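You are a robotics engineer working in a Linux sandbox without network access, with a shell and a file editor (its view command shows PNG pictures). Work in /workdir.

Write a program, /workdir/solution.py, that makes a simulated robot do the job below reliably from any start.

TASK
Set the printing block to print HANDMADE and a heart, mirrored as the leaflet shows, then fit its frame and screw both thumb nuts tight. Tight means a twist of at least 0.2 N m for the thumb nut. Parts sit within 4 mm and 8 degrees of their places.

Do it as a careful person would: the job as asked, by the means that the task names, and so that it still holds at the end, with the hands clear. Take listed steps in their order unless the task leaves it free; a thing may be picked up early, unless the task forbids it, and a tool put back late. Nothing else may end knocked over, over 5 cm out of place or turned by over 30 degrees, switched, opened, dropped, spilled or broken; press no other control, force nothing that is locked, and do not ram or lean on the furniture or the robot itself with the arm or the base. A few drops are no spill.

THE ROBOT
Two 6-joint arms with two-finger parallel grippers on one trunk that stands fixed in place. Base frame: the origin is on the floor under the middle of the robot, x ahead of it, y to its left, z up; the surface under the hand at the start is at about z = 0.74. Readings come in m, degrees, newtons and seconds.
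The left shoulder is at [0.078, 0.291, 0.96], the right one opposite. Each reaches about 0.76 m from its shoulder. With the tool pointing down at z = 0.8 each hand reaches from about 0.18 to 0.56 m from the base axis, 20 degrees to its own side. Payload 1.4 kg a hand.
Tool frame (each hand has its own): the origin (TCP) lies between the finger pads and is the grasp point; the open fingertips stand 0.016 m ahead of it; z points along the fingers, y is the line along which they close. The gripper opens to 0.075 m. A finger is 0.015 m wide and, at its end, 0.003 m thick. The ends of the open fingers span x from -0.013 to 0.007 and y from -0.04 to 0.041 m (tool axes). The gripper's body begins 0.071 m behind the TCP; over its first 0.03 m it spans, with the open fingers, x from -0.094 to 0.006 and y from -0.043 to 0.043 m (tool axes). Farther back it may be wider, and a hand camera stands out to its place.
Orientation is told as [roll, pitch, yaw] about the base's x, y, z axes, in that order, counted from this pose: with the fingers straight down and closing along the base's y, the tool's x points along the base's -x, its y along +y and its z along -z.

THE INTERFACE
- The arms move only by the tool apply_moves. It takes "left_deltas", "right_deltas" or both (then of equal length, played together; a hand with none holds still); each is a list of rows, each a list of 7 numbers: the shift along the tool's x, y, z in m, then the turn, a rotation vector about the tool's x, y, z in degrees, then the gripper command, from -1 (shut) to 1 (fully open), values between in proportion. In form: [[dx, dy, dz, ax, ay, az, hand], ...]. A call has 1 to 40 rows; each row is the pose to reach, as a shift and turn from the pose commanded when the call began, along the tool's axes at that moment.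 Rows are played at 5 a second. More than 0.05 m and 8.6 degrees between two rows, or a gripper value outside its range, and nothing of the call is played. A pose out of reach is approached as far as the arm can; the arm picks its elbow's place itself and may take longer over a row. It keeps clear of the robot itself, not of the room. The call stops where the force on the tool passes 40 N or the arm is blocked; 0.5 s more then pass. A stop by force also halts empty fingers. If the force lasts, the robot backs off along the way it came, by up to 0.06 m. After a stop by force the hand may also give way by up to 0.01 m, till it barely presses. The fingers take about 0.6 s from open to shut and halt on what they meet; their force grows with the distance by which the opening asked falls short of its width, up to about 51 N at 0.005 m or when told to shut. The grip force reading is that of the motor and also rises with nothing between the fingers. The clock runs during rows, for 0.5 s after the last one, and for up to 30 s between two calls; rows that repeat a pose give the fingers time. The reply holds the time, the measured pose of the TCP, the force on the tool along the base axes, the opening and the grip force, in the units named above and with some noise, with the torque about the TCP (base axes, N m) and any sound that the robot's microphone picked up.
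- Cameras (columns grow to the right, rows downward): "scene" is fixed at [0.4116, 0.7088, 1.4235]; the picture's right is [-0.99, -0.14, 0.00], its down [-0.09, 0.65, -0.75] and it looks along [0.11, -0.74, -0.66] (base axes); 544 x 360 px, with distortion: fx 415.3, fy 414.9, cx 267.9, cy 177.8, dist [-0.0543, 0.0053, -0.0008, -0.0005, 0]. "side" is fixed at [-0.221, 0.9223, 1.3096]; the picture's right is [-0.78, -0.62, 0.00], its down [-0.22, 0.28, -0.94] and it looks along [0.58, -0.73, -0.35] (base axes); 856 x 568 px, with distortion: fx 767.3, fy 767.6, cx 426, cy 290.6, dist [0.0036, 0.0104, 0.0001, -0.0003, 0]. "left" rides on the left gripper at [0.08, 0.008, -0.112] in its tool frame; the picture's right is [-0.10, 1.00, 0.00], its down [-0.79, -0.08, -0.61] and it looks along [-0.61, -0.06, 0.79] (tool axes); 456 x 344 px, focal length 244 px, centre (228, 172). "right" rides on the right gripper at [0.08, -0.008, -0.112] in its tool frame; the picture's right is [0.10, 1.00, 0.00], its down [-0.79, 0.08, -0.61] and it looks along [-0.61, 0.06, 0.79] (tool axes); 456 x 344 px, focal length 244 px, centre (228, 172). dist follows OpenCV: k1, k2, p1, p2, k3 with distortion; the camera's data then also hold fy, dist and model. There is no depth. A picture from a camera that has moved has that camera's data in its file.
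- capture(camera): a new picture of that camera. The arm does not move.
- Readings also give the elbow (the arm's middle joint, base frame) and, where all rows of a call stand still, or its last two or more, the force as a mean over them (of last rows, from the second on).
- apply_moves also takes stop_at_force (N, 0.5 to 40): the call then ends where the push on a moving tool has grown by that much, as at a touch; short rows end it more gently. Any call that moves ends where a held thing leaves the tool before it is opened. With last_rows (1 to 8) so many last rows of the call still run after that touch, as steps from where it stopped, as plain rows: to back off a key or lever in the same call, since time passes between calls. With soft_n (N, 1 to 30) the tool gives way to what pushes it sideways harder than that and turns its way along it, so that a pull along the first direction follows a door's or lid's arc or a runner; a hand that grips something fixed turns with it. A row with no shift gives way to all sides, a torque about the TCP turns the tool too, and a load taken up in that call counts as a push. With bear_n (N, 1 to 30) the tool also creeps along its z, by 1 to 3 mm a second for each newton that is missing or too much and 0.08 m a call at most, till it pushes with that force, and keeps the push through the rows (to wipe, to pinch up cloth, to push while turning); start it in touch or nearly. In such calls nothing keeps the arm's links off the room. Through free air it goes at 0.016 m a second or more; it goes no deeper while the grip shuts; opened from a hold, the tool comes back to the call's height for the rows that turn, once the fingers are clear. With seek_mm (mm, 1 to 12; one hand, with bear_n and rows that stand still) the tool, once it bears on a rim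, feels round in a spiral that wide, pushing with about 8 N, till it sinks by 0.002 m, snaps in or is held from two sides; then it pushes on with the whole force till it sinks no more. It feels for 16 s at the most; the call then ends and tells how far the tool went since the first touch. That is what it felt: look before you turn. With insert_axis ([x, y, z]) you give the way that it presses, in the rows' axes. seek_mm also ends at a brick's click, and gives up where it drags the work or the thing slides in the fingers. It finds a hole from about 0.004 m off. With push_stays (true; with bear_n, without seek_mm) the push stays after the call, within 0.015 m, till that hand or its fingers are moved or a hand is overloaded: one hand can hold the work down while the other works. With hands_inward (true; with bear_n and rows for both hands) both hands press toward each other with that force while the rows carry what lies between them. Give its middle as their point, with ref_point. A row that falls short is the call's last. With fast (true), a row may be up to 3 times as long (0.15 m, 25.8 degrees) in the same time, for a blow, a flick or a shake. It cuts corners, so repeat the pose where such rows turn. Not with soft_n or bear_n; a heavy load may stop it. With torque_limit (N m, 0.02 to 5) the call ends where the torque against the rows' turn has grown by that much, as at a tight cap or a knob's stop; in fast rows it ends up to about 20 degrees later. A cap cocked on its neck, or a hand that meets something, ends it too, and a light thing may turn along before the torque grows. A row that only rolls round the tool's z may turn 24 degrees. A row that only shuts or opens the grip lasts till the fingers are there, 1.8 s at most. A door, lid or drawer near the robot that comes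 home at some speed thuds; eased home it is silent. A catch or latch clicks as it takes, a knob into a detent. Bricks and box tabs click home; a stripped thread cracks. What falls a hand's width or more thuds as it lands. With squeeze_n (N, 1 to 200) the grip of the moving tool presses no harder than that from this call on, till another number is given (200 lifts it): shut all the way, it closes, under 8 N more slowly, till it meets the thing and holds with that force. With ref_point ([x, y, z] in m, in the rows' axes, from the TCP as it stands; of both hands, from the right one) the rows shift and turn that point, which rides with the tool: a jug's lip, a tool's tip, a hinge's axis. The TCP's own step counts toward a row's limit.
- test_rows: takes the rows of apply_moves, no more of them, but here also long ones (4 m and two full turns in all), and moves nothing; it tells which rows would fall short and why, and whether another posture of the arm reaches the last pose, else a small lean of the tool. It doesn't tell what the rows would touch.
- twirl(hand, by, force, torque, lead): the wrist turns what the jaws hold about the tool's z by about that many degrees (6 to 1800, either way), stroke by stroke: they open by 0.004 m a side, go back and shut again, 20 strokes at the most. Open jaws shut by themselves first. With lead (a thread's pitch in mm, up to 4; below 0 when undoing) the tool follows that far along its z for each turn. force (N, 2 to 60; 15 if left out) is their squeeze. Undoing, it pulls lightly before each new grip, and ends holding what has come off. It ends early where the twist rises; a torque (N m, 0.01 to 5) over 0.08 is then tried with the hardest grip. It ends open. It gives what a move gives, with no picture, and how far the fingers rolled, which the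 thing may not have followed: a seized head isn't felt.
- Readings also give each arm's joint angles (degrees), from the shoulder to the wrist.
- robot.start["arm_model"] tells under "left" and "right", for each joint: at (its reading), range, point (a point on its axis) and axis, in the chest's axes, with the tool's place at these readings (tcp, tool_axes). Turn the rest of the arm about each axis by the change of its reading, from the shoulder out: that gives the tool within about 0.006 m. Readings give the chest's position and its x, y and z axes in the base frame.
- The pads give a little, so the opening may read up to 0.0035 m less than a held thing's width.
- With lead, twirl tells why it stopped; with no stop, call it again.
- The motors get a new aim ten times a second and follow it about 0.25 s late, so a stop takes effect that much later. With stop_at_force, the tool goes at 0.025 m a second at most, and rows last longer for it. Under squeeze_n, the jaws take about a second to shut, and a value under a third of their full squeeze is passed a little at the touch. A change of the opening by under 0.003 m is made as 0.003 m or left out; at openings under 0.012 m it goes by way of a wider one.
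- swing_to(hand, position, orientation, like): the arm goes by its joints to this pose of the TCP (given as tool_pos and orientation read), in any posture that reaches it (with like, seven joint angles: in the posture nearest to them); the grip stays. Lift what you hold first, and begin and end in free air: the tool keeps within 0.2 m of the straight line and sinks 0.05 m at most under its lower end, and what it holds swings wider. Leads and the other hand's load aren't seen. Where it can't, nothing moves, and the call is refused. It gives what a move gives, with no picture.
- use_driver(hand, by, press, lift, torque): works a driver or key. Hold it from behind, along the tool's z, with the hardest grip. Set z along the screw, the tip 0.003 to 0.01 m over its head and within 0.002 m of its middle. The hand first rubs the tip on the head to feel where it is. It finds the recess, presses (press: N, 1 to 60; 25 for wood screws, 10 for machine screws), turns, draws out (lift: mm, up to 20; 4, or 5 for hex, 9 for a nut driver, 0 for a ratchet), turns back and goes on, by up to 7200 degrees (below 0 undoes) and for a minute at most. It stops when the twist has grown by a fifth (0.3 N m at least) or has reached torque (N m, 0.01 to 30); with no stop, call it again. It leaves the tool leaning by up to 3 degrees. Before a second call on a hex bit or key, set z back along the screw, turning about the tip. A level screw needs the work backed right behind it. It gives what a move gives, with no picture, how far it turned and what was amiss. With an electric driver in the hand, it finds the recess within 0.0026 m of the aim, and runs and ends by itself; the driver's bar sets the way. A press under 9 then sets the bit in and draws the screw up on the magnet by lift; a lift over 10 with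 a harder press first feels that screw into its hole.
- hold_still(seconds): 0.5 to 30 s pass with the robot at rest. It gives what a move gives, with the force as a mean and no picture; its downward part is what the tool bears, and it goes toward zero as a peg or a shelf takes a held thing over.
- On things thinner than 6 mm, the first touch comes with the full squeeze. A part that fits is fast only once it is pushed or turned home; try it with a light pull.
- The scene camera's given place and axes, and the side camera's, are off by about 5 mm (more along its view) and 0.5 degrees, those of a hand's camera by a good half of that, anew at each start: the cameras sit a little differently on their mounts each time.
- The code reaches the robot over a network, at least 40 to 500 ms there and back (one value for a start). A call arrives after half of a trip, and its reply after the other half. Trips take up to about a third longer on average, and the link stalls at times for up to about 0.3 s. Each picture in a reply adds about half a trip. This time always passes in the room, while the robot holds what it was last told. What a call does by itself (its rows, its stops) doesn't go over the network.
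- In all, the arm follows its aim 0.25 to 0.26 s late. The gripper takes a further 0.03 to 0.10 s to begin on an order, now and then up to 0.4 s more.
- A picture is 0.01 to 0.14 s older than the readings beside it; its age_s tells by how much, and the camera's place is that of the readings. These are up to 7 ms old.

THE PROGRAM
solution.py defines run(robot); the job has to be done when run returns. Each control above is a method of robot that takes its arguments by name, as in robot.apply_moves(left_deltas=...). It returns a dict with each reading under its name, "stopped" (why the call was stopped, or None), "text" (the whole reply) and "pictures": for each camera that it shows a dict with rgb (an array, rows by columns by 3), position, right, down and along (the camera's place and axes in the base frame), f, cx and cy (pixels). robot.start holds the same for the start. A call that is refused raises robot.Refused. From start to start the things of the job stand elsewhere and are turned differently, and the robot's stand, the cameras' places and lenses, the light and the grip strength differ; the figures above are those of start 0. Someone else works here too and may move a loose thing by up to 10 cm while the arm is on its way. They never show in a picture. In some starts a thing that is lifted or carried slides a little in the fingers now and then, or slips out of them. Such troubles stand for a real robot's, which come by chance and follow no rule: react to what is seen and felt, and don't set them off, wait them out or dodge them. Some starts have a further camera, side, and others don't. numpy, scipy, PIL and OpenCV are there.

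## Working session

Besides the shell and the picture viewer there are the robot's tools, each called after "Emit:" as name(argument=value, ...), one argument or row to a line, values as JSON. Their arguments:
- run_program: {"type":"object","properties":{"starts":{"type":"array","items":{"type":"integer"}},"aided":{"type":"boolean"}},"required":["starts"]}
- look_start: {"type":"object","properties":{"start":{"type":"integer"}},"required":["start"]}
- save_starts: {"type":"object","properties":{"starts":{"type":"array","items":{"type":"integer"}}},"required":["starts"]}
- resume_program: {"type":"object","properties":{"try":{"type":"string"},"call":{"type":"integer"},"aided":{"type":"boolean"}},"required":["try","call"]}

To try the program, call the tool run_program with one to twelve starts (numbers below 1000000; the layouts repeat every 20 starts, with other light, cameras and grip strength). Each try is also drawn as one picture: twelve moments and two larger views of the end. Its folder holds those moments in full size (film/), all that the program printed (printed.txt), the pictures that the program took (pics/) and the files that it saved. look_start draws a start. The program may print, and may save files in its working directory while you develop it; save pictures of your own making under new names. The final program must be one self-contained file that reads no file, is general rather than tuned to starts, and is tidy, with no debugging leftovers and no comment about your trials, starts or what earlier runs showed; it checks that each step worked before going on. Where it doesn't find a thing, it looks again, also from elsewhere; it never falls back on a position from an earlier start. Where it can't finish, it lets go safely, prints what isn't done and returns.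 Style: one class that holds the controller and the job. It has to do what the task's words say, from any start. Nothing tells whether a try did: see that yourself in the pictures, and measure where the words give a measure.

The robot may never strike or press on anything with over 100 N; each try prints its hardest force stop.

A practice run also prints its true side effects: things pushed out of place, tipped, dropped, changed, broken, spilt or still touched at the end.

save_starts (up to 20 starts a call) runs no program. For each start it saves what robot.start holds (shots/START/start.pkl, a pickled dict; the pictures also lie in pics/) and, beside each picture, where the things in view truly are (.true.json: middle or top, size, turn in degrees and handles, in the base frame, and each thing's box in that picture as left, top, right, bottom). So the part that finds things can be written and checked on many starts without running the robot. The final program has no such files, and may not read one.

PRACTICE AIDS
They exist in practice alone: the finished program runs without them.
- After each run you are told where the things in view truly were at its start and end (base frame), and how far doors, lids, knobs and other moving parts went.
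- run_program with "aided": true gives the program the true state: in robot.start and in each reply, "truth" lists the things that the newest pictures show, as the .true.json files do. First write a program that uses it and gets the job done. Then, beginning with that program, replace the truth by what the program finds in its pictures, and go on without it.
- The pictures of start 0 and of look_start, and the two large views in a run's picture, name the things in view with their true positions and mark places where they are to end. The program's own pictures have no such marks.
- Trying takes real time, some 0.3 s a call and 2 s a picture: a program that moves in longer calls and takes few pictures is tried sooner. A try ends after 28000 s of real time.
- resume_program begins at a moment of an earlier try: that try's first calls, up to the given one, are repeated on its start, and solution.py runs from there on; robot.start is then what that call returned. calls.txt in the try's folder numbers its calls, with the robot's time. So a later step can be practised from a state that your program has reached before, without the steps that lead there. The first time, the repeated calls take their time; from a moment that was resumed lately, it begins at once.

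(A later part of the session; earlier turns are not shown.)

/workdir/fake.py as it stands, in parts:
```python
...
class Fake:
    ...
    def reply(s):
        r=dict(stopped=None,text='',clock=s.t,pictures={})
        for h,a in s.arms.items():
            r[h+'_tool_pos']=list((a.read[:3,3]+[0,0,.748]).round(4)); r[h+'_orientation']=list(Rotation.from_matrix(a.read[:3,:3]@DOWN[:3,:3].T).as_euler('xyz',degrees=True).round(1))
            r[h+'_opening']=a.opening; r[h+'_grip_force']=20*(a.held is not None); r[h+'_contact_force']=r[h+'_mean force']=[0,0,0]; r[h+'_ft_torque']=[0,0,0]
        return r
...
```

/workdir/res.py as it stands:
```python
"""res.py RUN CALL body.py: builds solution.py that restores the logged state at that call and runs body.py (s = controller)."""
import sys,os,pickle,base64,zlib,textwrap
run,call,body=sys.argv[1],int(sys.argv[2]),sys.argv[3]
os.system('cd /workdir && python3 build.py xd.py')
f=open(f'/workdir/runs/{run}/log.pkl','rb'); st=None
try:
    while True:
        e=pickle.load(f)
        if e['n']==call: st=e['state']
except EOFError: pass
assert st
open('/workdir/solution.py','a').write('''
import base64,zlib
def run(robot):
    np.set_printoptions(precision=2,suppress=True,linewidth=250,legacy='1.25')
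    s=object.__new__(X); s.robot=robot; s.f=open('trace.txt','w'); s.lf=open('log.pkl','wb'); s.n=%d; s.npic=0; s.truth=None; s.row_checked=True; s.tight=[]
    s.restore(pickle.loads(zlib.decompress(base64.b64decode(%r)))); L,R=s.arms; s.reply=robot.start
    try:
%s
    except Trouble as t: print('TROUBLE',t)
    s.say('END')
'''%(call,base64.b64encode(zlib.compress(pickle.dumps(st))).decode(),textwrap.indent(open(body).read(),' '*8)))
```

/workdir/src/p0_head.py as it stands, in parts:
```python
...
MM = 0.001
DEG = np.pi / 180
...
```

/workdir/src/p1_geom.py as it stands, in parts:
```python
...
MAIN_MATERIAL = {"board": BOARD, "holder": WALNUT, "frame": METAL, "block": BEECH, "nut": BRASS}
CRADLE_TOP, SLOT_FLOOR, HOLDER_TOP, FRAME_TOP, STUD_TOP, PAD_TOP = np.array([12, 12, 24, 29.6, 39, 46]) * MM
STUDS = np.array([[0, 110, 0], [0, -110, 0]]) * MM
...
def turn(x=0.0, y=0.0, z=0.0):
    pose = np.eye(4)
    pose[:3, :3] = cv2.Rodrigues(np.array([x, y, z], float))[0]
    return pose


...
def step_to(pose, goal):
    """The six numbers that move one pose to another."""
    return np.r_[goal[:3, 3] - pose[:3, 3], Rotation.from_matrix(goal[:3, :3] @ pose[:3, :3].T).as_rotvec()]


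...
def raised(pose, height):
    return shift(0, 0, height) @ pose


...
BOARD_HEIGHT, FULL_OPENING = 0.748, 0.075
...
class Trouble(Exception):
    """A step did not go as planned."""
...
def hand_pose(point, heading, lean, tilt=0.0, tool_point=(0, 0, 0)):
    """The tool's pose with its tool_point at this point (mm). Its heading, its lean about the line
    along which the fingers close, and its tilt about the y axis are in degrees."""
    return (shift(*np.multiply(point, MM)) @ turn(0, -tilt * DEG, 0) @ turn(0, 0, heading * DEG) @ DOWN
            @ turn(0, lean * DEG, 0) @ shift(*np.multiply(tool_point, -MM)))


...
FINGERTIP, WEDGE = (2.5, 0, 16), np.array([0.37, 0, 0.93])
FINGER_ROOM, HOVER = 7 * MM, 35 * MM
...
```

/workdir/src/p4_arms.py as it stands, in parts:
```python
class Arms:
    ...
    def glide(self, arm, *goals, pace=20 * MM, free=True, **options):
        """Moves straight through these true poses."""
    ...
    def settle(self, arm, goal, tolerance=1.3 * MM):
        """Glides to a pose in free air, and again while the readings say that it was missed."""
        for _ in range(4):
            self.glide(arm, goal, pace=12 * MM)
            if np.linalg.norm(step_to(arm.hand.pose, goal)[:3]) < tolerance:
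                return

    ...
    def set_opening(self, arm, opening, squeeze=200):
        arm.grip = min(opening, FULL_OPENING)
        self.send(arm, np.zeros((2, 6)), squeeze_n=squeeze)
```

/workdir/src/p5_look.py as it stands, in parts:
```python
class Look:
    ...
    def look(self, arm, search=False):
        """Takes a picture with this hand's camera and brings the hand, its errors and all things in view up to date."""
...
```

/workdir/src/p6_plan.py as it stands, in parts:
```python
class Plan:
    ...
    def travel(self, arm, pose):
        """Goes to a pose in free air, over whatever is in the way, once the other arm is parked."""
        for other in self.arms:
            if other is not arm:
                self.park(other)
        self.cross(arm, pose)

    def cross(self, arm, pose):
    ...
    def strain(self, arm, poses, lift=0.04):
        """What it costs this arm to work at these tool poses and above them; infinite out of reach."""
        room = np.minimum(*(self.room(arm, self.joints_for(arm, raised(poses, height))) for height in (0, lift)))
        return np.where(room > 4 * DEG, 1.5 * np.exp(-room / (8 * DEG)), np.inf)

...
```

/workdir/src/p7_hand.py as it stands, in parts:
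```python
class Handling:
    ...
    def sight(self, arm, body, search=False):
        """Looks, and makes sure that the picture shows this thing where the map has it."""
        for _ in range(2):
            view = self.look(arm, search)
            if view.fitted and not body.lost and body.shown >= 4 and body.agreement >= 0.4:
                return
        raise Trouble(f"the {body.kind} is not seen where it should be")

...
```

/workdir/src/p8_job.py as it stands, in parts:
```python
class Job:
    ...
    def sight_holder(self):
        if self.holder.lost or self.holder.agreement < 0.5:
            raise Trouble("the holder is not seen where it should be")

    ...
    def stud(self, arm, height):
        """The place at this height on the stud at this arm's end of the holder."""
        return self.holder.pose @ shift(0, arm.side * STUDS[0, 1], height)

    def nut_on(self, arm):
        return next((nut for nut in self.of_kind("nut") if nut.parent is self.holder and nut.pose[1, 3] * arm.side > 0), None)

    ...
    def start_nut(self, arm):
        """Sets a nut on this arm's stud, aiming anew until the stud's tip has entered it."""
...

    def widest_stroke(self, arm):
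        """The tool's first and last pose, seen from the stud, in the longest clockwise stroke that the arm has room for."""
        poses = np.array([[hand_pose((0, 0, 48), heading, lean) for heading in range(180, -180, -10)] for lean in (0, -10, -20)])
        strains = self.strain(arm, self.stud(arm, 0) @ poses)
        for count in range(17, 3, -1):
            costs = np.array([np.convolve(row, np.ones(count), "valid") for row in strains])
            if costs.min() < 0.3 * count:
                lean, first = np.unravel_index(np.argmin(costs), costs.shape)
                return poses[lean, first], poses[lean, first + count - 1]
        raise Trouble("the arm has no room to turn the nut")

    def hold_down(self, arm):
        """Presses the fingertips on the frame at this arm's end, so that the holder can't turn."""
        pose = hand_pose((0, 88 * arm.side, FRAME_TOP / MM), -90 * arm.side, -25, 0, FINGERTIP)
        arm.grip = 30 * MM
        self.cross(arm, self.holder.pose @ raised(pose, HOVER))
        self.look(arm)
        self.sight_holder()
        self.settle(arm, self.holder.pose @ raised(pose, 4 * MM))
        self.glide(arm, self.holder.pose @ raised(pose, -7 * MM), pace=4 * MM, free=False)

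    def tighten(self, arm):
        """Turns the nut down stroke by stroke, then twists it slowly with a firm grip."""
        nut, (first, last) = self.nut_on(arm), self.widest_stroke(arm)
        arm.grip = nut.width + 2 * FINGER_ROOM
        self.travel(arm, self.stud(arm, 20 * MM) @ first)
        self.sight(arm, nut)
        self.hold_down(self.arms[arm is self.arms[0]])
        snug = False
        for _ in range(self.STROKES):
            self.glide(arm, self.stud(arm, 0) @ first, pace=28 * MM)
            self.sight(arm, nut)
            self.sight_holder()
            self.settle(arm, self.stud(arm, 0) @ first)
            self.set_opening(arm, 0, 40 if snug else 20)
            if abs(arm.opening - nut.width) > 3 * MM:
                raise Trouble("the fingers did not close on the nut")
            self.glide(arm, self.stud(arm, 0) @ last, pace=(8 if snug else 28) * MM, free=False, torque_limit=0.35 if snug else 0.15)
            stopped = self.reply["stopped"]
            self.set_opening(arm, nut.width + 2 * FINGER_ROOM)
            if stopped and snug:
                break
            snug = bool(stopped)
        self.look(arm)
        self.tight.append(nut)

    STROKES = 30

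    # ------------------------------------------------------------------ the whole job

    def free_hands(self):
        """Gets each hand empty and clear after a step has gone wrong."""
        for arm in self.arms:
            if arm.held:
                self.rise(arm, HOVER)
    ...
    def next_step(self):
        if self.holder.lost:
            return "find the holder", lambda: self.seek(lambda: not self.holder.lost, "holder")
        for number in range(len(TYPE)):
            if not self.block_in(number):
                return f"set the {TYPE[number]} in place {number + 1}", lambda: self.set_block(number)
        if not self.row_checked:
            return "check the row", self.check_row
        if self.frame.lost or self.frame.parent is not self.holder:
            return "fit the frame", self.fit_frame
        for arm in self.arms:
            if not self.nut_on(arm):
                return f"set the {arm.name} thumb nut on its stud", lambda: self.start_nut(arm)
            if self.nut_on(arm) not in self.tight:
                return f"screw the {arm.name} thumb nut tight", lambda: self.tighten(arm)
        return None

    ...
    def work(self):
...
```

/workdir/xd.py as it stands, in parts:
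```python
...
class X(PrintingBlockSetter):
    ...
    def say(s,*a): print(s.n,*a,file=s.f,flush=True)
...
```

```bash
cd /workdir && cut -c1-210 runs/020_start1/trace.txt | head -75
```

```text
292 STEP set the left thumb nut on its stud
292 PLAN nut None left psi -20 slant 15 tilt -0 cost 0.00 None 0.3s
293   move r 20 t617 miss [-2.6  0.2  1.1  0.1  0.3 -0. ] open 74.6 F [ 4. -1. -0.] Tz -0.03  
294   move l 24 t623 miss [-0.2 -1.5 -0.2 -0.1 -0.3  0. ] open 38.0 F [-3.  2.  2.] Tz -0.07  
295 look 1 l True 161 0.9 inn [-0.2  1.  -0.4 -0.   0.1 -0.1] 0.5s  
295 NUT [-73.   44.6   0.   -0.    0.    9.9] 16 0.81 ('true', array([-72.89,  44.18,   6.  ]), 0, -90.0) holder [491.1  13.7   0.1]
296   move l 6 t626 miss [-0.7  0.6 -0.7 -0.1 -0.1  0. ] open 38.0 F [-0.  0.  2.] Tz -0.07  
297   move l 2 t628 miss [-0.7  1.  -1.8  0.1 -0.  -0. ] open 23.8 F [-5.  3.  2.] Tz -0.04  
298   move l 6 t630 miss [ 1.6 -0.  -0.1  0.2 -0.1  0. ] open 23.8 F [ 1.  0. -4.] Tz -0.06  
299   move l 9 t632 miss [ 1.   0.3 -0.8 -0.3  0.3  0. ] open 23.8 F [-7.  2.  0.] Tz 0.02  
300 look 2 l True 203 0.79 inn [-0.4  0.5  0.1  0.1 -0.   0.1] 0.3s ('held', 9, 1.0, array([-0.9, -0.2, -0.5, -0.1,  0.2,  0. ])) [('frame', None, 86, 0.59, False)]
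300 NUT [  1.  110.2  52.9  -0.    0.5   0.2] 9 1.0 ('true', array([  2.19, 110.  ,  59.  ]), 0, -100.0) holder [491.2  13.8   0.1]
301   move l 3 t634 miss [ 0.5  0.3  0.2 -0.2  0.2  0.1] open 23.8 F [-0.  0.  2.] Tz 0.05  
302   move l 5 t636 miss [-1.4  0.1  2.2 -0.2  0.1 -0.3] open 23.8 F [-1. -1.  8.] Tz 0.01  
303 look 3 l True 184 0.77 inn [ 1.2 -0.   1.1  0.1  0.2  0. ] 0.3s ('held', 9, 1.0, array([0.8, 0. , 0.5, 0. , 0. , 0. ])) 
303 NUT [ -0.6 110.4  36.7  -0.1   0.3  -0.4] 9 1.0 ('true', array([ -0.67, 110.  ,  42.  ]), 0, -107.0) holder [491.1  13.8   0.2]
304   move l 2 t639 miss [-0.8  0.2  3.5 -0.2 -0.  -0.2] open 37.6 F [-0. -1.  1.] Tz -0.01  
305   move l 6 t641 miss [ 0.  -0.1 -0.9 -0.2 -0.  -0.3] open 37.6 F [-0. -1. -3.] Tz 0.04  
305 STEP screw the left thumb nut tight
306   move l 26 t647 miss [-0.9 -0.9  0.2  0.3 -0.1  0.1] open 37.6 F [-7.  3. -0.] Tz -0.01  
307 look 4 l True 140 0.84 inn [-0.3 -0.4 -0.4  0.1  0.1  0.1] 0.1s  
307 NUT [ -0.  110.   36.2   0.   -0.   -0. ] 16 1.0 ('true', array([ -0.31, 110.  ,  42.  ]), 0, -107.0) holder [490.8  13.9   0.4]
308   move r 25 t653 miss [ 1.7 -0.1 -1.4 -0.1 -0.1 -0. ] open 30.0 F [-7. -3.  0.] Tz -0.09  
309 look 5 r True 151 0.97 inn [ 0.6 -0.7  0.2 -0.1  0.1 -0.1] 0.1s  
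310   move r 5 t655 miss [ 0.5 -1.4 -0.1 -0.1  0.3 -0.1] open 30.0 F [1. 0. 1.] Tz 0.03  
311   move r 2 t656 miss [ 0.2 -0.1 -0.4 -0.2  0.2 -0.1] open 30.0 F [ 1. -1.  2.] Tz 0.02  
312   move r 6 t658 miss [-2.1 -0.8  5.5  0.1  0.5 -0.1] open 30.0 F [-1. -2. 14.] Tz 0.07  
313   move l 3 t660 miss [ 0.9  0.  -0.5  0.3 -0.3  0.3] open 37.6 F [-0. -1.  2.] Tz 0.01  
314 look 6 l True 132 0.81 inn [-0.4 -0.1 -0.  -0.   0.  -0.1] 0.1s  
314 NUT [ -0.  110.   36.2   0.   -0.   -0. ] 17 0.82 ('true', array([ -0.27, 110.  ,  42.  ]), 0, -106.0) holder [490.6  14.3   0.4]
315   move l 2 t661 miss [ 0.8  1.8 -1.2  0.2 -0.3  0.4] open 37.6 F [-6.  2.  1.] Tz 0.0  
316   move l 2 t662 miss [ 0.2  1.2 -0.7  0.3 -0.1  0.3] open 37.6 F [-3.  1.  0.] Tz 0.0  
317   move l 2 t663 miss [ 0.   1.1 -0.5  0.3 -0.1  0.3] open 37.6 F [ 2. -0.  0.] Tz 0.03  
318   move l 2 t665 miss [ 0.4  0.9 -0.5  0.2 -0.2  0.3] open 23.4 F [ 2. -1. -0.] Tz 0.06  
319   move l 36 t676 miss [-2.3 -1.  -0.7 -0.1  0.3 -0.5] open 23.4 F [-8.  2. -1.] Tz 0.08  
320   move l 2 t678 miss [-2.3 -0.9 -0.7  0.   0.3 -0.5] open 37.6 F [-1. -0. -0.] Tz 0.02  
321   move l 36 t686 miss [-0.4 -1.1  1.  -0.4  0.2 -1. ] open 37.6 F [2. 0. 1.] Tz -0.06  
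322 look 7 l True 130 0.65 inn [ 0.4 -0.7 -0.  -0.   0.1  0.2] 0.6s  [('frame', None, 21, 0.52, False), ('nut', None, 17, 0.59, False)]
322 NUT [ -0. 110.  36.   0.  -0.  -0.] 17 0.59 ('true', array([  0.73, 110.02,  41.  ]), 0, 94.0) holder [491.   15.1   1.4]
323   move l 2 t688 miss [ 0.1 -2.1  0.4 -0.6  0.1 -0.4] open 37.6 F [-0.  0. -3.] Tz -0.04  
324   move l 2 t689 miss [ 0.7 -1.3  0.8 -0.3 -0.1 -0.4] open 37.6 F [ 1. -1. -2.] Tz -0.05  
325   move l 2 t690 miss [ 0.9 -0.8  0.7 -0.  -0.4  0.2] open 37.6 F [ 6. -3. -1.] Tz -0.05  
326   move l 2 t691 miss [ 0.6 -0.2  0.9  0.  -0.3  0.3] open 37.6 F [ 6. -3. -1.] Tz -0.07  
327   move l 2 t693 miss [ 0.1  0.2  0.7  0.1 -0.2  0.3] open 24.1 F [-7.  5. -0.] Tz -0.02  
328   move l 36 t707 miss [-0.4  0.2 -0.1  0.   0.4  0. ] open 23.8 F [-7.  2.  1.] Tz 0.11  
329   move l 2 t708 miss [-0.2 -0.1  0.6  0.   0.2  0.1] open 38.0 F [-0.  0.  1.] Tz 0.02  
330   move l 36 t717 miss [-2.2  0.8  0.1 -0.1  0.4 -0.5] open 38.0 F [-7.  4.  0.] Tz -0.06  
331 look 8 l True 135 0.79 inn [-0.3  0.2  0.2  0.  -0.   0. ] 0.1s  
331 NUT [ -0.  110.   35.5   0.   -0.    0. ] 16 0.75 ('true', array([  0.71, 110.02,  41.  ]), 0, -63.0) holder [490.9  15.2   1.4]
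332   move l 2 t718 miss [-2.2 -0.  -0.7  0.1  0.5  0.1] open 38.0 F [-7.  4.  1.] Tz -0.05  
333   move l 2 t719 miss [-0.4  0.3 -0.4  0.   0.4  0.3] open 38.0 F [-6.  4.  1.] Tz -0.04  
334   move l 2 t721 miss [-0.9  0.2 -2.6  0.   0.4  0.3] open 24.1 F [-5.  3. -0.] Tz -0.02  
335   move l 36 t733 miss [-0.1  1.7 -2.2  0.6 -0.   0.2] open 24.1 F [-4.  1. -0.] Tz 0.07  
336   move l 2 t735 miss [-0.1  1.8 -2.3  0.6 -0.   0.3] open 38.0 F [-0.  0. -0.] Tz 0.02  
337   move l 36 t743 miss [ 0.2  1.1  0.3  0.3  0.1 -0.2] open 38.0 F [-7.  3.  1.] Tz -0.09  
338 look 9 l True 132 0.8 inn [-0.2 -0.6 -0.1  0.  -0.  -0.1] 0.1s  
338 NUT [ -0.  110.   35.4   0.   -0.   -0. ] 16 0.75 ('true', array([  0.93, 110.01,  41.  ]), 0, 137.0) holder [490.8  15.3   1.5]
339   move l 2 t744 miss [-0.3  0.7  0.1  0.3  0.2 -0.1] open 38.0 F [ 1.  0. -2.] Tz -0.04  
340   move l 2 t746 miss [-0.3  0.8  0.1  0.3  0.2 -0. ] open 23.4 F [ 4. -3.  0.] Tz -0.04  
341   move l 36 t760 miss [-0.1  0.6 -0.1  0.  -0.3  0.8] open 23.4 F [-3.  0.  1.] Tz 0.11  
342   move l 2 t762 miss [ 0.3 -0.1  0.1 -0.1  0.1  0.2] open 37.6 F [-7.  2.  0.] Tz 0.03  
343   move l 36 t770 miss [ 0.8  0.2 -0.5 -0.1 -0.3 -0.1] open 37.6 F [-6.  4.  2.] Tz -0.02  
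344 look 10 l True 131 0.8 inn [-0.   0.   0.1  0.1  0.  -0. ] 0.1s  
344 NUT [ -0.  110.   34.8   0.   -0.   -0. ] 15 0.8 ('true', array([  0.02, 110.04,  40.  ]), 0, -22.0) holder [490.7  15.5   1.6]
345   move l 2 t771 miss [ 2.  -0.6  0.8 -0.2 -0.5  0.3] open 37.6 F [ 4. -2. -1.] Tz -0.06  
346   move l 2 t772 miss [-0.3 -0.4 -0.6  0.  -0.1  0.4] open 37.6 F [ 7. -3. -2.] Tz -0.05  
347   move l 2 t774 miss [-0.4 -1.1  0.3 -0.  -0.2  0.2] open 23.8 F [-8.  4.  0.] Tz -0.02  
348   move l 36 t786 miss [-0.1  0.8 -0.4  0.5 -0.2  0.2] open 23.8 F [-6.  3.  2.] Tz 0.08  
349   move l 2 t787 miss [ 0.6  1.2  0.3  0.5 -0.3  0.4] open 37.6 F [0. 0. 0.] Tz 0.01  
350   move l 36 t795 miss [-1.5 -0.5 -0.7 -0.1  0.2 -0.2] open 37.6 F [-2.  2.  1.] Tz -0.04  
351 look 11 l True 134 0.84 inn [-0.4 -0.3 -0.3 -0.  -0.  -0. ] 0.1s  
351 NUT [ -0.  110.   34.3   0.   -0.   -0. ] 16 0.94 ('true', array([ -0.07, 110.04,  40.  ]), 0, -176.0) holder [490.9  15.7   1.5]
352   move l 2 t797 miss [-1.5  0.1 -0.2  0.3  0.1 -0.2] open 37.6 F [-7.  3. -0.] Tz 0.02  
353   move l 2 t798 miss [-1.   0.9 -0.3  0.3  0.1 -0. ] open 37.6 F [-8.  2.  1.] Tz 0.02  
354   move l 2 t799 miss [ 0.2  0.9  0.5  0.2 -0.  -0.1] open 37.6 F [-7.  2.  1.] Tz 0.01  
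```

```bash
cd /workdir && tail -n +76 runs/020_start1/trace.txt | grep -E 'NUT|STEP|TROUBLE|PLAN|stopped|move l 3[0-9]|look' | cut -c1-230 | sed -n '28,110p'
```

```text
408 NUT [ -0.  110.   31.2   0.   -0.   -0. ] 16 0.88 ('true', array([  0.15, 110.04,  37.  ]), 0, 156.0) holder [490.8  16.6   1.6]
411   move l 36 t993 miss [ 0.5  2.5 -1.2  0.9  0.1  0.5] open 23.8 F [-7.  3.  0.] Tz 0.07  
413   move l 36 t1002 miss [-0.6  0.3  0.3  0.   0.  -0.3] open 37.6 F [-7.  4.  1.] Tz -0.07  
414 look 19 l True 132 0.81 inn [-0.2 -0.4 -0.3 -0.   0.1  0. ] 0.1s  
414 NUT [ -0.  110.   30.8   0.   -0.   -0. ] 16 0.94 ('true', array([  0.1 , 110.04,  36.  ]), 0, 4.0) holder [490.8  16.7   1.6]
417   move l 36 t1014 miss [0. 0. 0. 0. 0. 0.] open 23.8 F [ 6. -2.  4.] Tz -0.14 stopped in row 25 (left hand): the torque grew by the amount asked; the commanded pose is now the measured one 
420 look 20 l True 128 0.8 inn [-0.4 -0.4  0.4 -0.  -0.1 -0.1] 0.1s  
420 NUT [ -0.  110.   30.6   0.   -0.   -0. ] 16 0.88 ('true', array([ -0.17, 110.04,  36.  ]), 0, -98.0) holder [491.   16.9   1.5]
427   move l 40 t1049 miss [0. 0. 0. 0. 0. 0.] open 0.0 F [2. 0. 2.] Tz 0.06 stopped in row 33 (left hand): the held thing left the tool; the commanded pose is now the measured one 
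429 look 21 l False 196 0.24 inn [0. 0. 0. 0. 0. 0.] 0.9s  
429 STEP set the right thumb nut on its stud
433 PLAN nut None right psi 35 slant 15 tilt -0 cost 0.00 None 0.2s
436 look 22 r False 147 0.37 inn [0. 0. 0. 0. 0. 0.] 0.8s  
437 look 23 r False 143 0.36 inn [0. 0. 0. 0. 0. 0.] 0.7s  
437 NUT [-85.4 -51.4   0.    0.    0.    3.5] 0 0.75 ('true', array([-96.28, -48.54,   6.  ]), 0, -65.0) holder [491.   16.9   1.5]
437 TROUBLE the nut is not seen where it should be
437 STEP set the right thumb nut on its stud
437 PLAN nut None right psi 35 slant 15 tilt -0 cost 0.00 None 0.2s
439 look 24 r True 144 0.4 inn [-0.4 -0.8 -0.6 -1.5  0.2  0.3] 1.4s  [('holder', None, 42, 0.24, False), ('frame', None, 53, 0.38, False)]
439 NUT [-85.  -53.9   0.    0.    0.    3.9] 16 0.62 ('true', array([-95.95, -49.2 ,   6.  ]), 0, -65.0) holder [491.5  17.7   1.1]
446 look 25 r True 219 0.59 inn [-1.8  2.   2.3 -1.4 -1.1  4.6] 1.0s ('held', 10, 0.8, array([-0.9, -0. , -0.2, -0. ,  0.7,  0. ])) [('board', None, 17, 0.0, False), ('frame', None, 86, 0.59, False), ('nut', None, 10, 0.4, False)]
446 NUT [   2.9 -109.8   55.5   -1.9   -0.6    6.6] 10 0.8 ('true', array([  -6.45, -109.1 ,   59.  ]), 1, -70.0) holder [491.8  18.5  -0.8]
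449 look 26 r True 195 0.62 inn [-0.3  0.9  0.1  0.1  0.5  0.5] 0.4s ('held', 8, 1.0, array([-0. ,  0.1,  0. ,  0.1,  0. , -0. ])) [('board', None, 13, 0.08, False), ('nut', None, 12, 0.25, True)]
449 NUT [  -1.  -110.1   36.7   -0.3    0.4    1. ] 8 1.0 ('true', array([ -10.14, -110.3 ,   42.  ]), 0, -76.0) holder [492.6  17.7  -1.5]
451 STEP set the left thumb nut on its stud
454 look 27 l False 91 0.15 inn [0. 0. 0. 0. 0. 0.] 0.9s  [('nut', None, 0, 0.0, True)]
456 look 28 l True 189 0.59 inn [-7.5  1.3 -2.7 -0.7  2.1  2.5] 1.4s  [('board', None, 30, 0.27, False), ('frame', None, 66, 0.53, False), ('nut', None, 9, 0.56, False), ('nut', None, 0, 0.0, True)]
458 look 29 l True 156 0.4 inn [-6.3  2.9 -2.5 -0.9  3.5  1.7] 1.7s  [('holder', None, 52, 0.58, False), ('frame', None, 47, 0.34, False), ('block', 'heart', 10, 0.0, False), ('block', 'E', 10, 0.0, False), ('nut', None, 0, 0.0, T
460 look 30 l True 69 0.49 inn [-3.8  5.6 -3.5 -0.2  2.5  3.4] 1.1s  [('board', None, 21, 0.29, False), ('frame', None, 12, 0.25, False), ('nut', None, 0, 0.0, True)]
463 look 31 r True 237 0.67 inn [-1.8 -0.8  1.3 -0.1  0.4  0.1] 0.5s  [('board', None, 34, 0.12, False), ('frame', None, 83, 0.58, False), ('nut', None, 0, 0.0, True)]
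465 look 32 r True 135 0.84 inn [ 0.5  0.5  0.6 -0.2 -0.3  0.5] 0.4s  [('board', None, 20, 0.3, False), ('nut', None, 0, 0.0, True)]
467 look 33 r True 43 0.65 inn [ 0.1 -0.1  0.8  0.4  0.  -0.4] 0.8s  [('frame', None, 6, 0.33, False), ('nut', None, 0, 0.0, True)]
467 TROUBLE the thumb nut is not found
467 STEP set the left thumb nut on its stud
470 look 34 l True 80 0.52 inn [ 5.1 -9.9 -2.3 -4.  -1.5 -3. ] 1.6s  [('board', None, 18, 0.22, False), ('block', 'heart', 10, 0.0, False), ('nut', None, 0, 0.0, True)]
472 look 35 l True 208 0.74 inn [ 3.3  0.2  4.  -0.2 -2.5  0.4] 1.5s  [('nut', None, 0, 0.0, True)]
474 look 36 l True 167 0.63 inn [ 0.3  1.3  1.9 -0.2 -0.9  0.1] 0.9s  [('board', None, 21, 0.57, False), ('nut', None, 0, 0.0, True)]
476 look 37 l True 74 0.92 inn [ 1.3 -0.9  3.8  0.4 -1.2  0.1] 1.1s  [('nut', None, 0, 0.0, True)]
479 look 38 r True 244 0.85 inn [-0.  -0.6  0.   0.  -0.1 -0.1] 0.5s  [('nut', None, 0, 0.0, True)]
481 look 39 r True 145 0.93 inn [ 0.3 -0.3 -0.6  0.1 -0.2  0. ] 0.5s  [('nut', None, 0, 0.0, True)]
483 look 40 r True 47 1.0 inn [-0.3  0.4 -0.4  0.1 -0.   0.1] 0.4s  [('nut', None, 0, 0.0, True)]
483 TROUBLE the thumb nut is not found
483 STEP set the left thumb nut on its stud
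486 look 41 l True 85 0.62 inn [-2.5  1.2 -0.9  0.5  0.3 -0.2] 0.7s  [('board', None, 17, 0.47, False), ('nut', None, 0, 0.0, True)]
488 look 42 l True 205 0.8 inn [ 1.  -1.3  1.2  0.  -0.6 -0. ] 0.6s  [('nut', None, 0, 0.0, True)]
490 look 43 l True 163 0.67 inn [-0.7  1.2  0.8 -0.1 -0.7 -0. ] 0.6s  [('board', None, 21, 0.57, False), ('nut', None, 0, 0.0, True)]
492 look 44 l True 72 0.82 inn [ 0.1 -0.7  2.5  0.  -0.5  0. ] 0.5s  [('nut', None, 0, 0.0, True)]
495 look 45 r True 248 0.82 inn [-0.2 -0.4  0.3 -0.  -0.1 -0.1] 0.5s  [('nut', None, 12, 0.58, False), ('nut', None, 0, 0.0, True)]
497 look 46 r True 139 0.94 inn [ 0.5 -0.3 -0.6  0.  -0.3  0. ] 0.5s  [('nut', None, 0, 0.0, True)]
499 look 47 r True 48 1.0 inn [-1.   0.2 -0.6  0.2  0.1  0. ] 0.5s  [('nut', None, 0, 0.0, True)]
499 TROUBLE the thumb nut is not found
499 STEP set the left thumb nut on its stud
502 look 48 l True 85 0.64 inn [-2.1  0.3 -1.3  0.3  0.3 -0.2] 0.7s  [('board', None, 17, 0.53, False), ('nut', None, 0, 0.0, True)]
504 look 49 l True 205 0.81 inn [ 0.4 -1.   0.3 -0.  -0.5 -0. ] 0.6s  [('frame', None, 73, 0.59, False), ('nut', None, 0, 0.0, True)]
506 look 50 l True 161 0.7 inn [-0.2  0.8  0.5  0.  -0.7 -0.1] 0.7s  [('nut', None, 0, 0.0, True)]
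508 look 51 l True 73 0.88 inn [ 0.2 -0.5  1.5  0.1 -0.4  0. ] 0.5s  [('nut', None, 0, 0.0, True)]
511 look 52 r True 246 0.83 inn [ 0.1 -0.4  0.2  0.1 -0.1 -0.1] 0.5s  [('frame', None, 87, 0.6, False), ('nut', None, 0, 0.0, True)]
513 look 53 r True 136 0.91 inn [ 0.2 -0.4 -0.6  0.  -0.1 -0. ] 0.4s  [('nut', None, 0, 0.0, True)]
515 look 54 r True 47 1.0 inn [-0.3  0.3 -0.2  0.2 -0.1  0. ] 0.5s  [('nut', None, 0, 0.0, True)]
515 TROUBLE the thumb nut is not found
```

```bash
cd /workdir
python3 - <<'E'
p='src/p8_job.py'; s=open(p).read()
a=s.index('    def widest_stroke'); b=s.index('    STROKES = 30')
s=s[:a]+'''    def widest_stroke(self, arm):
        """The tool's first and last pose, seen from the stud, in the longest clockwise stroke that the arm has room for."""
        poses = np.array([[hand_pose((0, 0, 48), heading, lean) for heading in range(180, -180, -10)] for lean in (0, -10, -20)])
        strains = self.strain(arm, self.stud(arm, 0) @ poses)
        for count in range(18, 3, -1):
            costs = np.array([np.convolve(row, np.ones(count), "valid") for row in strains])
            if costs.min() < 0.3 * count:
                lean, first = np.unravel_index(np.argmin(costs), costs.shape)
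                return poses[lean, first], poses[lean, first + count - 1]
        raise Trouble("the arm has no room to turn the nut")

    def hold_holder(self, arm):
        """Grips the holder at this arm's end and presses it down, so that it can't turn."""
        pose = hand_pose((0, 95 * arm.side, 9), -90 * arm.side, -25, 0, FINGERTIP)
        arm.grip = FULL_OPENING
        self.cross(arm, self.holder.pose @ raised(pose, HOVER))
        self.look(arm)
        self.sight_holder()
        self.settle(arm, self.holder.pose @ pose)
        self.set_opening(arm, 0, 45)
        if abs(arm.opening - 59 * MM) > 4 * MM:
            raise Trouble("the fingers did not close on the holder")
        self.glide(arm, self.holder.pose @ raised(pose, -6 * MM), free=False)

    def tighten(self, arm):
        """Turns the nut down stroke by stroke, then twists it slowly with a firm grip."""
        nut, (first, last) = self.nut_on(arm), self.widest_stroke(arm)
        arm.grip = nut.width + 2 * FINGER_ROOM
        self.travel(arm, self.stud(arm, 20 * MM) @ first)
        self.hold_holder(self.arms[arm is self.arms[0]])
        self.sight(arm, nut)
        snug = False
        for _ in range(self.STROKES):
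            self.glide(arm, self.stud(arm, 0) @ first, pace=80 * MM, fast=True)
            self.sight(arm, nut)
            self.sight_holder()
            if np.linalg.norm(step_to(arm.hand.pose, self.stud(arm, 0) @ first)[:3]) > 2 * MM:
                self.settle(arm, self.stud(arm, 0) @ first, 2 * MM)
            if snug:
                return self.twist_test(arm, nut, first)
            self.set_opening(arm, 0, 40 if snug else 20)
            if abs(arm.opening - nut.width) > 3 * MM:
                raise Trouble("the fingers did not close on the nut")
            self.glide(arm, self.stud(arm, 0) @ last, pace=65 * MM, free=False, fast=True, torque_limit=0.15)
            stopped = self.reply["stopped"]
            self.set_opening(arm, nut.width + 2 * FINGER_ROOM)
            if stopped and snug:
                break
            snug = bool(stopped)
        self.look(arm)
        self.tight.append(nut)

'''+s[b:]
s=s.replace('''lambda: self.start_nut(arm)
            if''','''lambda: self.start_nut(arm)
        for arm in self.arms:
            if''')
open(p,'w').write(s)
p='src/p1_geom.py'; s=open(p).read()
s=s.replace('24, 29.6, 39, 46','24, 30, 39, 46')
open(p,'w').write(s)
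E
cat > b4.py <<'E'
def twist_test(arm,nut,first):
    s.look(arm); s.say('BEFORE')
    s.set_opening(arm,0,200)
    for a in range(3,46,3):
        s.glide(arm,s.stud(arm,-2*MM)@turn(0,0,-a*DEG)@first,pace=12*MM,free=False)
        s.say('   angle',a,s.reply[arm.name+'_ft_torque'],s.reply['right_ft_torque'],s.reply[arm.name+'_grip_force'])
        if a%9==0: s.sight(arm,nut)
    s.set_opening(arm,38*MM); s.sight(arm,nut)
    s.LIMIT=0
s.twist_test=twist_test
s.work()
E
python3 res.py 017_start1 292 b4.py
```

```text
(no output)
```

Emit:
resume_program(
  try="017_start1",
  call=292,
  aided=true,
)

```text
start 1: the program ran to its end; ended at 919 s after 143 calls; force stops 0; side effects: type holder is still touched; picture: runs/021_start1/film.png
truly, at the start (base frame, m): type holder middle [0.492, 0.023, 0.768], turned -90.0 degrees; letter h block middle [0.572, -0.161, 0.766], turned -84.0 degrees; letter a block middle [0.501, 0.268, 0.766], turned -88.0 degrees; letter n block middle [0.571, 0.209, 0.766], turned -93.0 degrees; letter d block middle [0.431, 0.208, 0.766], turned -86.0 degrees; letter m block middle [0.502, -0.162, 0.766], turned -94.0 degrees; letter a block middle [0.502, -0.222, 0.766], turned -87.0 degrees; letter d block middle [0.572, -0.221, 0.766], turned 87.0 degrees; letter e block middle [0.432, -0.162, 0.766], turned 93.0 degrees; heart block middle [0.501, 0.208, 0.766], turned 90.0 degrees; locking frame middle [0.627, 0.024, 0.763], turned -90.0 degrees; thumb nut middle [0.418, 0.067, 0.754], turned -90.0 degrees; thumb nut middle [0.419, -0.021, 0.754], turned -90.0 degrees; letter k block middle [0.432, -0.222, 0.766], turned -90.0 degrees; letter t block middle [0.431, 0.268, 0.766], turned -96.0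 degrees; letter l block middle [0.571, 0.269, 0.766], turned -85.0 degrees
truly, at the end (base frame, m): type holder middle [0.494, 0.024, 0.767], turned -90.0 degrees; letter h block middle [0.493, -0.041, 0.777], turned -90.0 degrees; letter a block middle [0.493, -0.025, 0.777], turned -90.0 degrees; letter n block middle [0.493, -0.009, 0.777], turned -90.0 degrees; letter d block middle [0.493, 0.007, 0.777], turned -90.0 degrees; letter m block middle [0.494, 0.023, 0.777], turned -90.0 degrees; letter a block middle [0.494, 0.038, 0.777], turned -90.0 degrees; letter d block middle [0.494, 0.054, 0.777], turned -90.0 degrees; letter e block middle [0.494, 0.07, 0.777], turned -90.0 degrees; heart block middle [0.494, 0.086, 0.777], turned -91.0 degrees; locking frame middle [0.493, 0.023, 0.775], turned -90.0 degrees; thumb nut middle [0.495, 0.134, 0.784], turned -112.0 degrees; thumb nut middle [0.493, -0.086, 0.79], turned -74.0 degrees; printing project board middle [0.537, 0.024, 0.751], turned -90.0 degrees; letter t block middle [0.431, 0.268, 0.766], turned -96.0 degrees; letter l block middle [0.571, 0.268, 0.766], turned -85.0 degrees
```

```bash
cd /workdir && grep -vE 'look|move . 2 ' runs/021_start1/trace.txt | cut -c1-200 | sed 's/array//; s/  */ /g' | tail -n +10
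```

```text
302 move l 3 t636 miss [-0.9 -0.3 -1. -0.1 0. -0.4] open 23.8 F [-6. 2. 1.] Tz 0.04 
306 move l 5 t641 miss [-1.1 0.6 1.8 0. 0.2 -0.2] open 23.8 F [-1. 0. 3.] Tz -0.02 
307 NUT [ -0.5 110.5 36.5 0.1 0.4 -0.4] 9 1.0 ('true', ([ -0.67, 110. , 42. ]), 0, -103.0) holder [491. 13.8 0.2]
309 move l 6 t646 miss [-2. -1.2 1.4 0.1 0.3 -0.4] open 37.6 F [ 0. 0. -4.] Tz -0.07 
309 STEP set the right thumb nut on its stud
309 PLAN nut None right psi 35 slant 15 tilt -0 cost 0.00 None 0.2s
310 move l 21 t651 miss [-1.4 -2.9 1.5 0.3 0.1 0.4] open 37.6 F [5. 1. 1.] Tz 0.05 
311 move r 24 t656 miss [ 1.2 -0.4 -1.1 -0.3 -0.2 -0.2] open 38.6 F [-6. -4. 2.] Tz 0.06 
312 NUT [-83.9 -50. 0. 0. 0. 4.8] 16 0.75 ('true', ([-83.17, -49.71, 6. ]), 0, -65.0) holder [491. 13.9 0.2]
313 move r 6 t659 miss [-0.7 -1.2 -1. -0.5 0.1 -0.1] open 38.6 F [0. 1. 4.] Tz 0.06 
316 move r 6 t664 miss [ 1.6 0.2 -0.6 -0. -0. -0.3] open 23.8 F [ 0. 1. -4.] Tz -0.05 
317 move r 10 t667 miss [ 0.1 -0.6 0.5 0.4 0.1 0.3] open 23.8 F [-8. -4. 0.] Tz -0.07 
318 NUT [ 1. -111.5 54.1 0.5 -0.1 0.2] 9 1.0 ('true', ([ 0.55, -111. , 60. ]), 0, -70.0) holder [490.9 14.1 0.2]
319 move r 3 t669 miss [-0.8 1.2 0.5 0.4 -0. 0.6] open 23.8 F [-1. -1. 2.] Tz 0.01 
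323 move r 5 t674 miss [ 0.3 1.6 3.5 0.1 -0. -0.1] open 23.8 F [-3. -2. 7.] Tz 0.09 
324 NUT [ 0.3 -107.4 38.9 0.2 -0. 0. ] 7 1.0 ('true', ([ -0.42, -107. , 45. ]), 0, -70.0) holder [491. 13.9 0.2]
329 move r 5 t681 miss [ 0.9 -0.9 1.8 -0. -0.1 -0.3] open 23.8 F [ 4. 3. 11.] Tz -0.01 
330 NUT [ -0.1 -110.4 36.2 -0.1 -0.1 -0.3] 9 1.0 ('true', ([ -0.48, -110. , 42. ]), 0, -73.0) holder [491.2 13.8 0.2]
332 move r 6 t685 miss [ 1.9 0.2 -2.2 0.2 -0.2 -0.3] open 37.6 F [ 1. 0. -3.] Tz -0.06 
332 STEP screw the left thumb nut tight
333 move r 23 t690 miss [-0.3 0.3 -0.3 0.3 0.1 0. ] open 37.6 F [ 2. -0. -1.] Tz -0.07 
334 move l 22 t696 miss [ 2.1 -1.7 1.7 -0.4 -0.6 0.2] open 37.6 F [-6. 4. 0.] Tz -0.08 
335 move r 25 t701 miss [-0.7 -0.2 -0. 0.4 0.1 -0.1] open 74.6 F [-7. -4. 1.] Tz -0.09 
337 move r 6 t704 miss [ 0. 0.2 -0.1 0.2 0.2 -0. ] open 74.6 F [-0. -2. 2.] Tz 0.07 
340 NUT [ -0. 110. 36.1 0. -0. -0. ] 15 0.87 ('true', ([ -0.51, 110. , 41. ]), 0, -103.0) holder [490.5 13.8 0.3]
342 NUT [ -0. 110. 36.1 0. -0. -0. ] 17 0.59 ('true', ([ 0.49, 110. , 41. ]), 0, -103.0) holder [490.5 13.6 0.3]
345 move l 17 t718 miss [ 0.4 2. -0.3 -0. -0.1 0.2] open 23.8 F [-5. 1. 1.] Tz 0.08 
347 move l 14 t724 miss [-0.6 1.5 -1.8 -0.2 0. -0.2] open 37.6 F [-5. 3. 1.] Tz -0.04 
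348 NUT [ -0. 110. 35.8 0. -0. -0. ] 17 0.53 ('true', ([ 0.48, 110. , 41. ]), 0, 87.0) holder [490.6 13.7 0.2]
351 move l 17 t733 miss [ 0.8 0.8 -1.6 0.3 -0.1 0.2] open 24.1 F [-7. 2. -1.] Tz 0.09 
353 move l 14 t738 miss [-0.3 0.2 -0.4 0.3 0.2 0.1] open 38.0 F [ 0. -1. 1.] Tz -0.05 
354 NUT [ -0. 110. 35.3 0. -0. -0. ] 17 0.76 ('true', ([ 0.28, 110. , 40. ]), 0, -81.0) holder [491. 13.6 0.1]
357 move l 17 t747 miss [ 0.2 1.2 -0.7 0.2 -0.3 0.3] open 23.8 F [-7. 2. 1.] Tz 0.06 
359 move l 14 t752 miss [ 0.9 -0.3 0.8 -0.2 -0.2 -0.3] open 37.6 F [-6. 4. 2.] Tz -0.05 
360 NUT [ -0. 110. 35. 0. -0. -0.] 16 0.75 ('true', ([ 0.12, 110. , 40. ]), 0, 113.0) holder [491. 13.7 0.1]
363 move l 17 t761 miss [ 0.5 1.5 -1.2 0.3 -0.2 0.5] open 23.8 F [ 2. -1. 1.] Tz 0.09 
365 move l 14 t766 miss [-0.2 -0.1 -0.2 -0.2 -0. -0.2] open 38.0 F [-6. 4. 0.] Tz -0.02 
366 NUT [ -0. 110. 34.5 0. -0. -0. ] 16 0.81 ('true', ([ 0.07, 110. , 40. ]), 0, -56.0) holder [491.1 13.8 0. ]
368 move l 17 t774 miss [ 0.6 0.5 -0.9 0.4 0. 0.4] open 23.8 F [-2. 1. 2.] Tz 0.05 
370 move l 14 t780 miss [ 0.2 0.8 0.8 0. -0.2 -0.1] open 38.0 F [-7. 4. 1.] Tz -0.07 
371 NUT [ -0. 110. 33.9 0. -0. -0. ] 16 0.88 ('true', ([ 0.01, 110. , 39. ]), 0, 138.0) holder [491.2 13.8 0. ]
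373 move l 17 t788 miss [ 0.1 -0.1 -0.1 0.2 0.1 0.5] open 23.4 F [-8. 2. 1.] Tz 0.08 
375 move l 14 t794 miss [-0.3 -1.3 0.2 -0. -0.1 -0. ] open 37.6 F [-7. 4. 0.] Tz -0.05 
376 NUT [ -0. 110. 33.5 0. -0. -0. ] 16 0.81 ('true', ([ -0.03, 110. , 39. ]), 0, -32.0) holder [491.3 13.8 -0. ]
378 move l 17 t802 miss [ 1.2 1.3 -0.4 0.7 0.2 0.3] open 24.1 F [-8. 2. 1.] Tz 0.07 
380 move l 14 t808 miss [-0.7 0.7 -0.4 -0. 0.1 -0. ] open 38.0 F [-7. 4. 0.] Tz -0.05 
381 NUT [ -0. 110. 33. 0. -0. -0.] 16 0.69 ('true', ([ -0.09, 110. , 38. ]), 0, 159.0) holder [491.5 13.9 -0. ]
383 move l 17 t818 miss [ 0. 0.2 -1.1 -0. -0.1 0.6] open 23.8 F [-7. 2. 0.] Tz 0.08 
385 move l 14 t823 miss [-0.1 0.9 -0.2 -0.1 0. 0.1] open 37.6 F [-7. 5. 0.] Tz -0.03 
386 NUT [ -0. 110. 32.5 0. -0. -0. ] 16 0.88 ('true', ([ -0.11, 110. , 38. ]), 0, -6.0) holder [491.5 13.9 -0.1]
388 move l 17 t832 miss [ 0.2 -0. -0.7 0.2 0.1 0.5] open 23.8 F [ 6. -2. 3.] Tz 0.07 
390 move l 14 t837 miss [-0. -1.5 -0.5 -0. 0. -0.1] open 38.0 F [-7. 4. 1.] Tz -0.06 
391 NUT [ -0. 110. 32. 0. -0. -0.] 16 0.75 ('true', ([ -0.06, 110. , 37. ]), 0, -177.0) holder [491.5 13.9 -0. ]
393 move l 17 t847 miss [ 1.2 1.8 -1. 0.5 -0.1 0.6] open 23.8 F [-6. 2. 1.] Tz 0.09 
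395 move l 14 t852 miss [ 0. 0.4 -0.7 -0.1 0.2 -0.1] open 38.0 F [-8. 4. 1.] Tz -0.07 
396 NUT [ -0. 110. 31.6 0. -0. -0. ] 15 0.8 ('true', ([ -0.09, 110. , 37. ]), 0, 17.0) holder [491.6 14. -0. ]
398 move l 17 t860 miss [ 0.3 1.4 -1.1 0.5 -0.2 0.4] open 23.8 F [-7. 2. 1.] Tz 0.07 
400 move l 14 t865 miss [ 0.3 0.1 0.7 0.3 -0.1 0.2] open 37.6 F [-7. 4. 1.] Tz -0.02 
401 NUT [ -0. 110. 31.1 0. -0. -0. ] 16 0.88 ('true', ([ -0.08, 110. , 36. ]), 0, -152.0) holder [491.7 14. -0. ]
403 move l 17 t875 miss [ 0.6 0.9 -0. 0.4 0.1 0.1] open 24.1 F [-8. 2. 0.] Tz 0.08 
405 move l 14 t880 miss [ 0. -0.6 0.7 -0.1 0. 0.1] open 38.0 F [-7. 4. 0.] Tz -0.03 
406 NUT [ -0. 110. 30.7 0. -0. -0. ] 16 0.75 ('true', ([ -0.08, 110. , 36. ]), 0, 38.0) holder [491.7 14. -0. ]
408 move l 17 t888 miss [0. 0. 0. 0. 0. 0.] open 23.8 F [ 6. -1. 3.] Tz -0.12 stopped in row 13 (left hand): the torque grew by the amount asked; the commanded pose is now the measured one 
410 move l 12 t892 miss [-0.3 1.9 -1.2 -0.1 0.4 1.5] open 37.6 F [-7. 4. 0.] Tz -0.07 
411 NUT [ -0. 110. 30.4 0. -0. -0. ] 16 0.88 ('true', ([ -0.02, 110. , 36. ]), 0, -97.0) holder [491.8 14.2 -0. ]
412 BEFORE
414 move l 3 t896 miss [-0.1 -0.1 0.6 -0.2 0.2 2.7] open 23.4 F [ 6. -3. -1.] Tz 0.35 
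414 angle 3 [0.03, -0.05, 0.35] [0.09, -0.06, -0.06] 51.7
415 move l 3 t897 miss [ 0.3 0.7 0.4 -0.3 0. 2.6] open 23.4 F [ 6. -4. 2.] Tz 0.39 
415 angle 6 [0.18, 0.07, 0.39] [0.07, 0.11, -0.02] 52.1
416 move l 3 t899 miss [ 0.4 0.1 0.2 -0.5 -0.2 3.3] open 23.4 F [ 4. -3. 0.] Tz 0.42 
416 angle 9 [0.0, -0.1, 0.42] [0.02, -0.09, -0.1] 51.6
417 NUT [ -0. 110. 30.1 0. -0. -0. ] 11 1.0 ('true', ([ 0.84, 110. , 36. ]), 0, -103.0) holder [491.9 14.1 -0.1]
418 move l 3 t900 miss [ 0.4 0.5 0.5 -0.4 -0.3 3.5] open 23.4 F [ 5. -4. -0.] Tz 0.46 
418 angle 12 [-0.1, -0.06, 0.46] [0.08, -0.1, -0.07] 52.4
419 move l 3 t902 miss [ 0.5 0.3 0.5 -0.4 -0.2 3.8] open 23.4 F [ 5. -4. 1.] Tz 0.56 
419 angle 15 [0.01, 0.03, 0.56] [0.0, -0.15, -0.16] 52.0
420 move l 3 t903 miss [ 0.7 0.2 0.4 -0.2 -0.2 3.4] open 23.8 F [ 6. -3. 0.] Tz 0.52 
420 angle 18 [0.08, 0.05, 0.52] [0.05, -0.18, -0.16] 52.7
421 NUT [ -0. 110. 30.1 0. -0. -0. ] 10 1.0 ('true', ([ -0.31, 110. , 36. ]), 0, -109.0) holder [492. 14. -0.2]
422 move l 3 t905 miss [ 0.4 -0. 0.2 -0.1 -0.3 3.1] open 23.8 F [ 6. -3. 0.] Tz 0.49 
422 angle 21 [0.06, 0.03, 0.49] [0.01, -0.16, -0.2] 51.9
423 move l 3 t906 miss [ 1. 0.3 0.3 -0. -0.4 2.9] open 23.8 F [ 6. -3. -0.] Tz 0.37 
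423 angle 24 [0.03, 0.07, 0.37] [0.06, -0.28, -0.14] 51.8
424 move l 3 t908 miss [ 0.9 0.2 0.1 -0.1 -0.4 2.4] open 23.8 F [ 6. -4. 1.] Tz 0.25 
424 angle 27 [0.2, 0.17, 0.25] [-0.14, -0.33, -0.16] 51.7
425 NUT [ -0. 110. 30.3 0. -0. -0. ] 11 0.91 ('true', ([ -0.36, 110. , 36. ]), 0, -110.0) holder [492.2 13.8 -0.2]
426 move l 3 t909 miss [ 1.9 1.9 0.3 0.1 -0.5 1.9] open 23.4 F [ 7. -3. -0.] Tz 0.22 
426 angle 30 [-0.01, -0.04, 0.22] [0.04, -0.11, -0.08] 51.8
427 move l 3 t911 miss [ 1.9 0.7 0.6 0.1 -0.4 1.9] open 23.4 F [-6. 2. -5.] Tz 0.19 
427 angle 33 [-0.04, -0.15, 0.19] [0.15, -0.04, -0.07] 51.8
428 move l 3 t912 miss [ 1.8 0.3 0.2 0. -0.5 2. ] open 23.1 F [ 6. -4. 1.] Tz 0.25 
428 angle 36 [0.03, 0.0, 0.25] [0.0, -0.01, -0.07] 51.9
429 NUT [ -0. 110. 30.4 0. -0. -0. ] 10 0.9 ('true', ([ -0.43, 110. , 36. ]), 0, -110.0) holder [492.1 13.8 -0.2]
430 move l 3 t914 miss [ 1.7 0.9 0.8 -0.1 -0.6 3.1] open 23.1 F [ 6. -3. 2.] Tz 0.42 
430 angle 39 [0.13, 0.1, 0.42] [0.0, 0.05, -0.02] 52.1
431 move l 3 t915 miss [ 2.2 0.8 0.9 -0.1 -0.5 3.8] open 23.1 F [ 6. -3. -1.] Tz 0.48 
431 angle 42 [0.02, 0.05, 0.48] [0.01, -0.16, -0.22] 51.4
432 move l 3 t916 miss [ 2.9 0.9 0.7 -0.2 -0.8 4.1] open 23.1 F [ 7. -4. 0.] Tz 0.58 
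432 angle 45 [0.18, 0.11, 0.58] [0.05, -0.24, -0.25] 51.4
433 NUT [ -0. 110. 30.5 0. -0. -0. ] 10 1.0 ('true', ([ 0.38, 110. , 36. ]), 0, -112.0) holder [492.2 13.8 -0.3]
435 NUT [ -0. 110. 30.4 0. -0. -0. ] 17 0.82 ('true', ([ 0.35, 109. , 36. ]), 0, -112.0) holder [492.3 13.7 -0.3]
435 END
```

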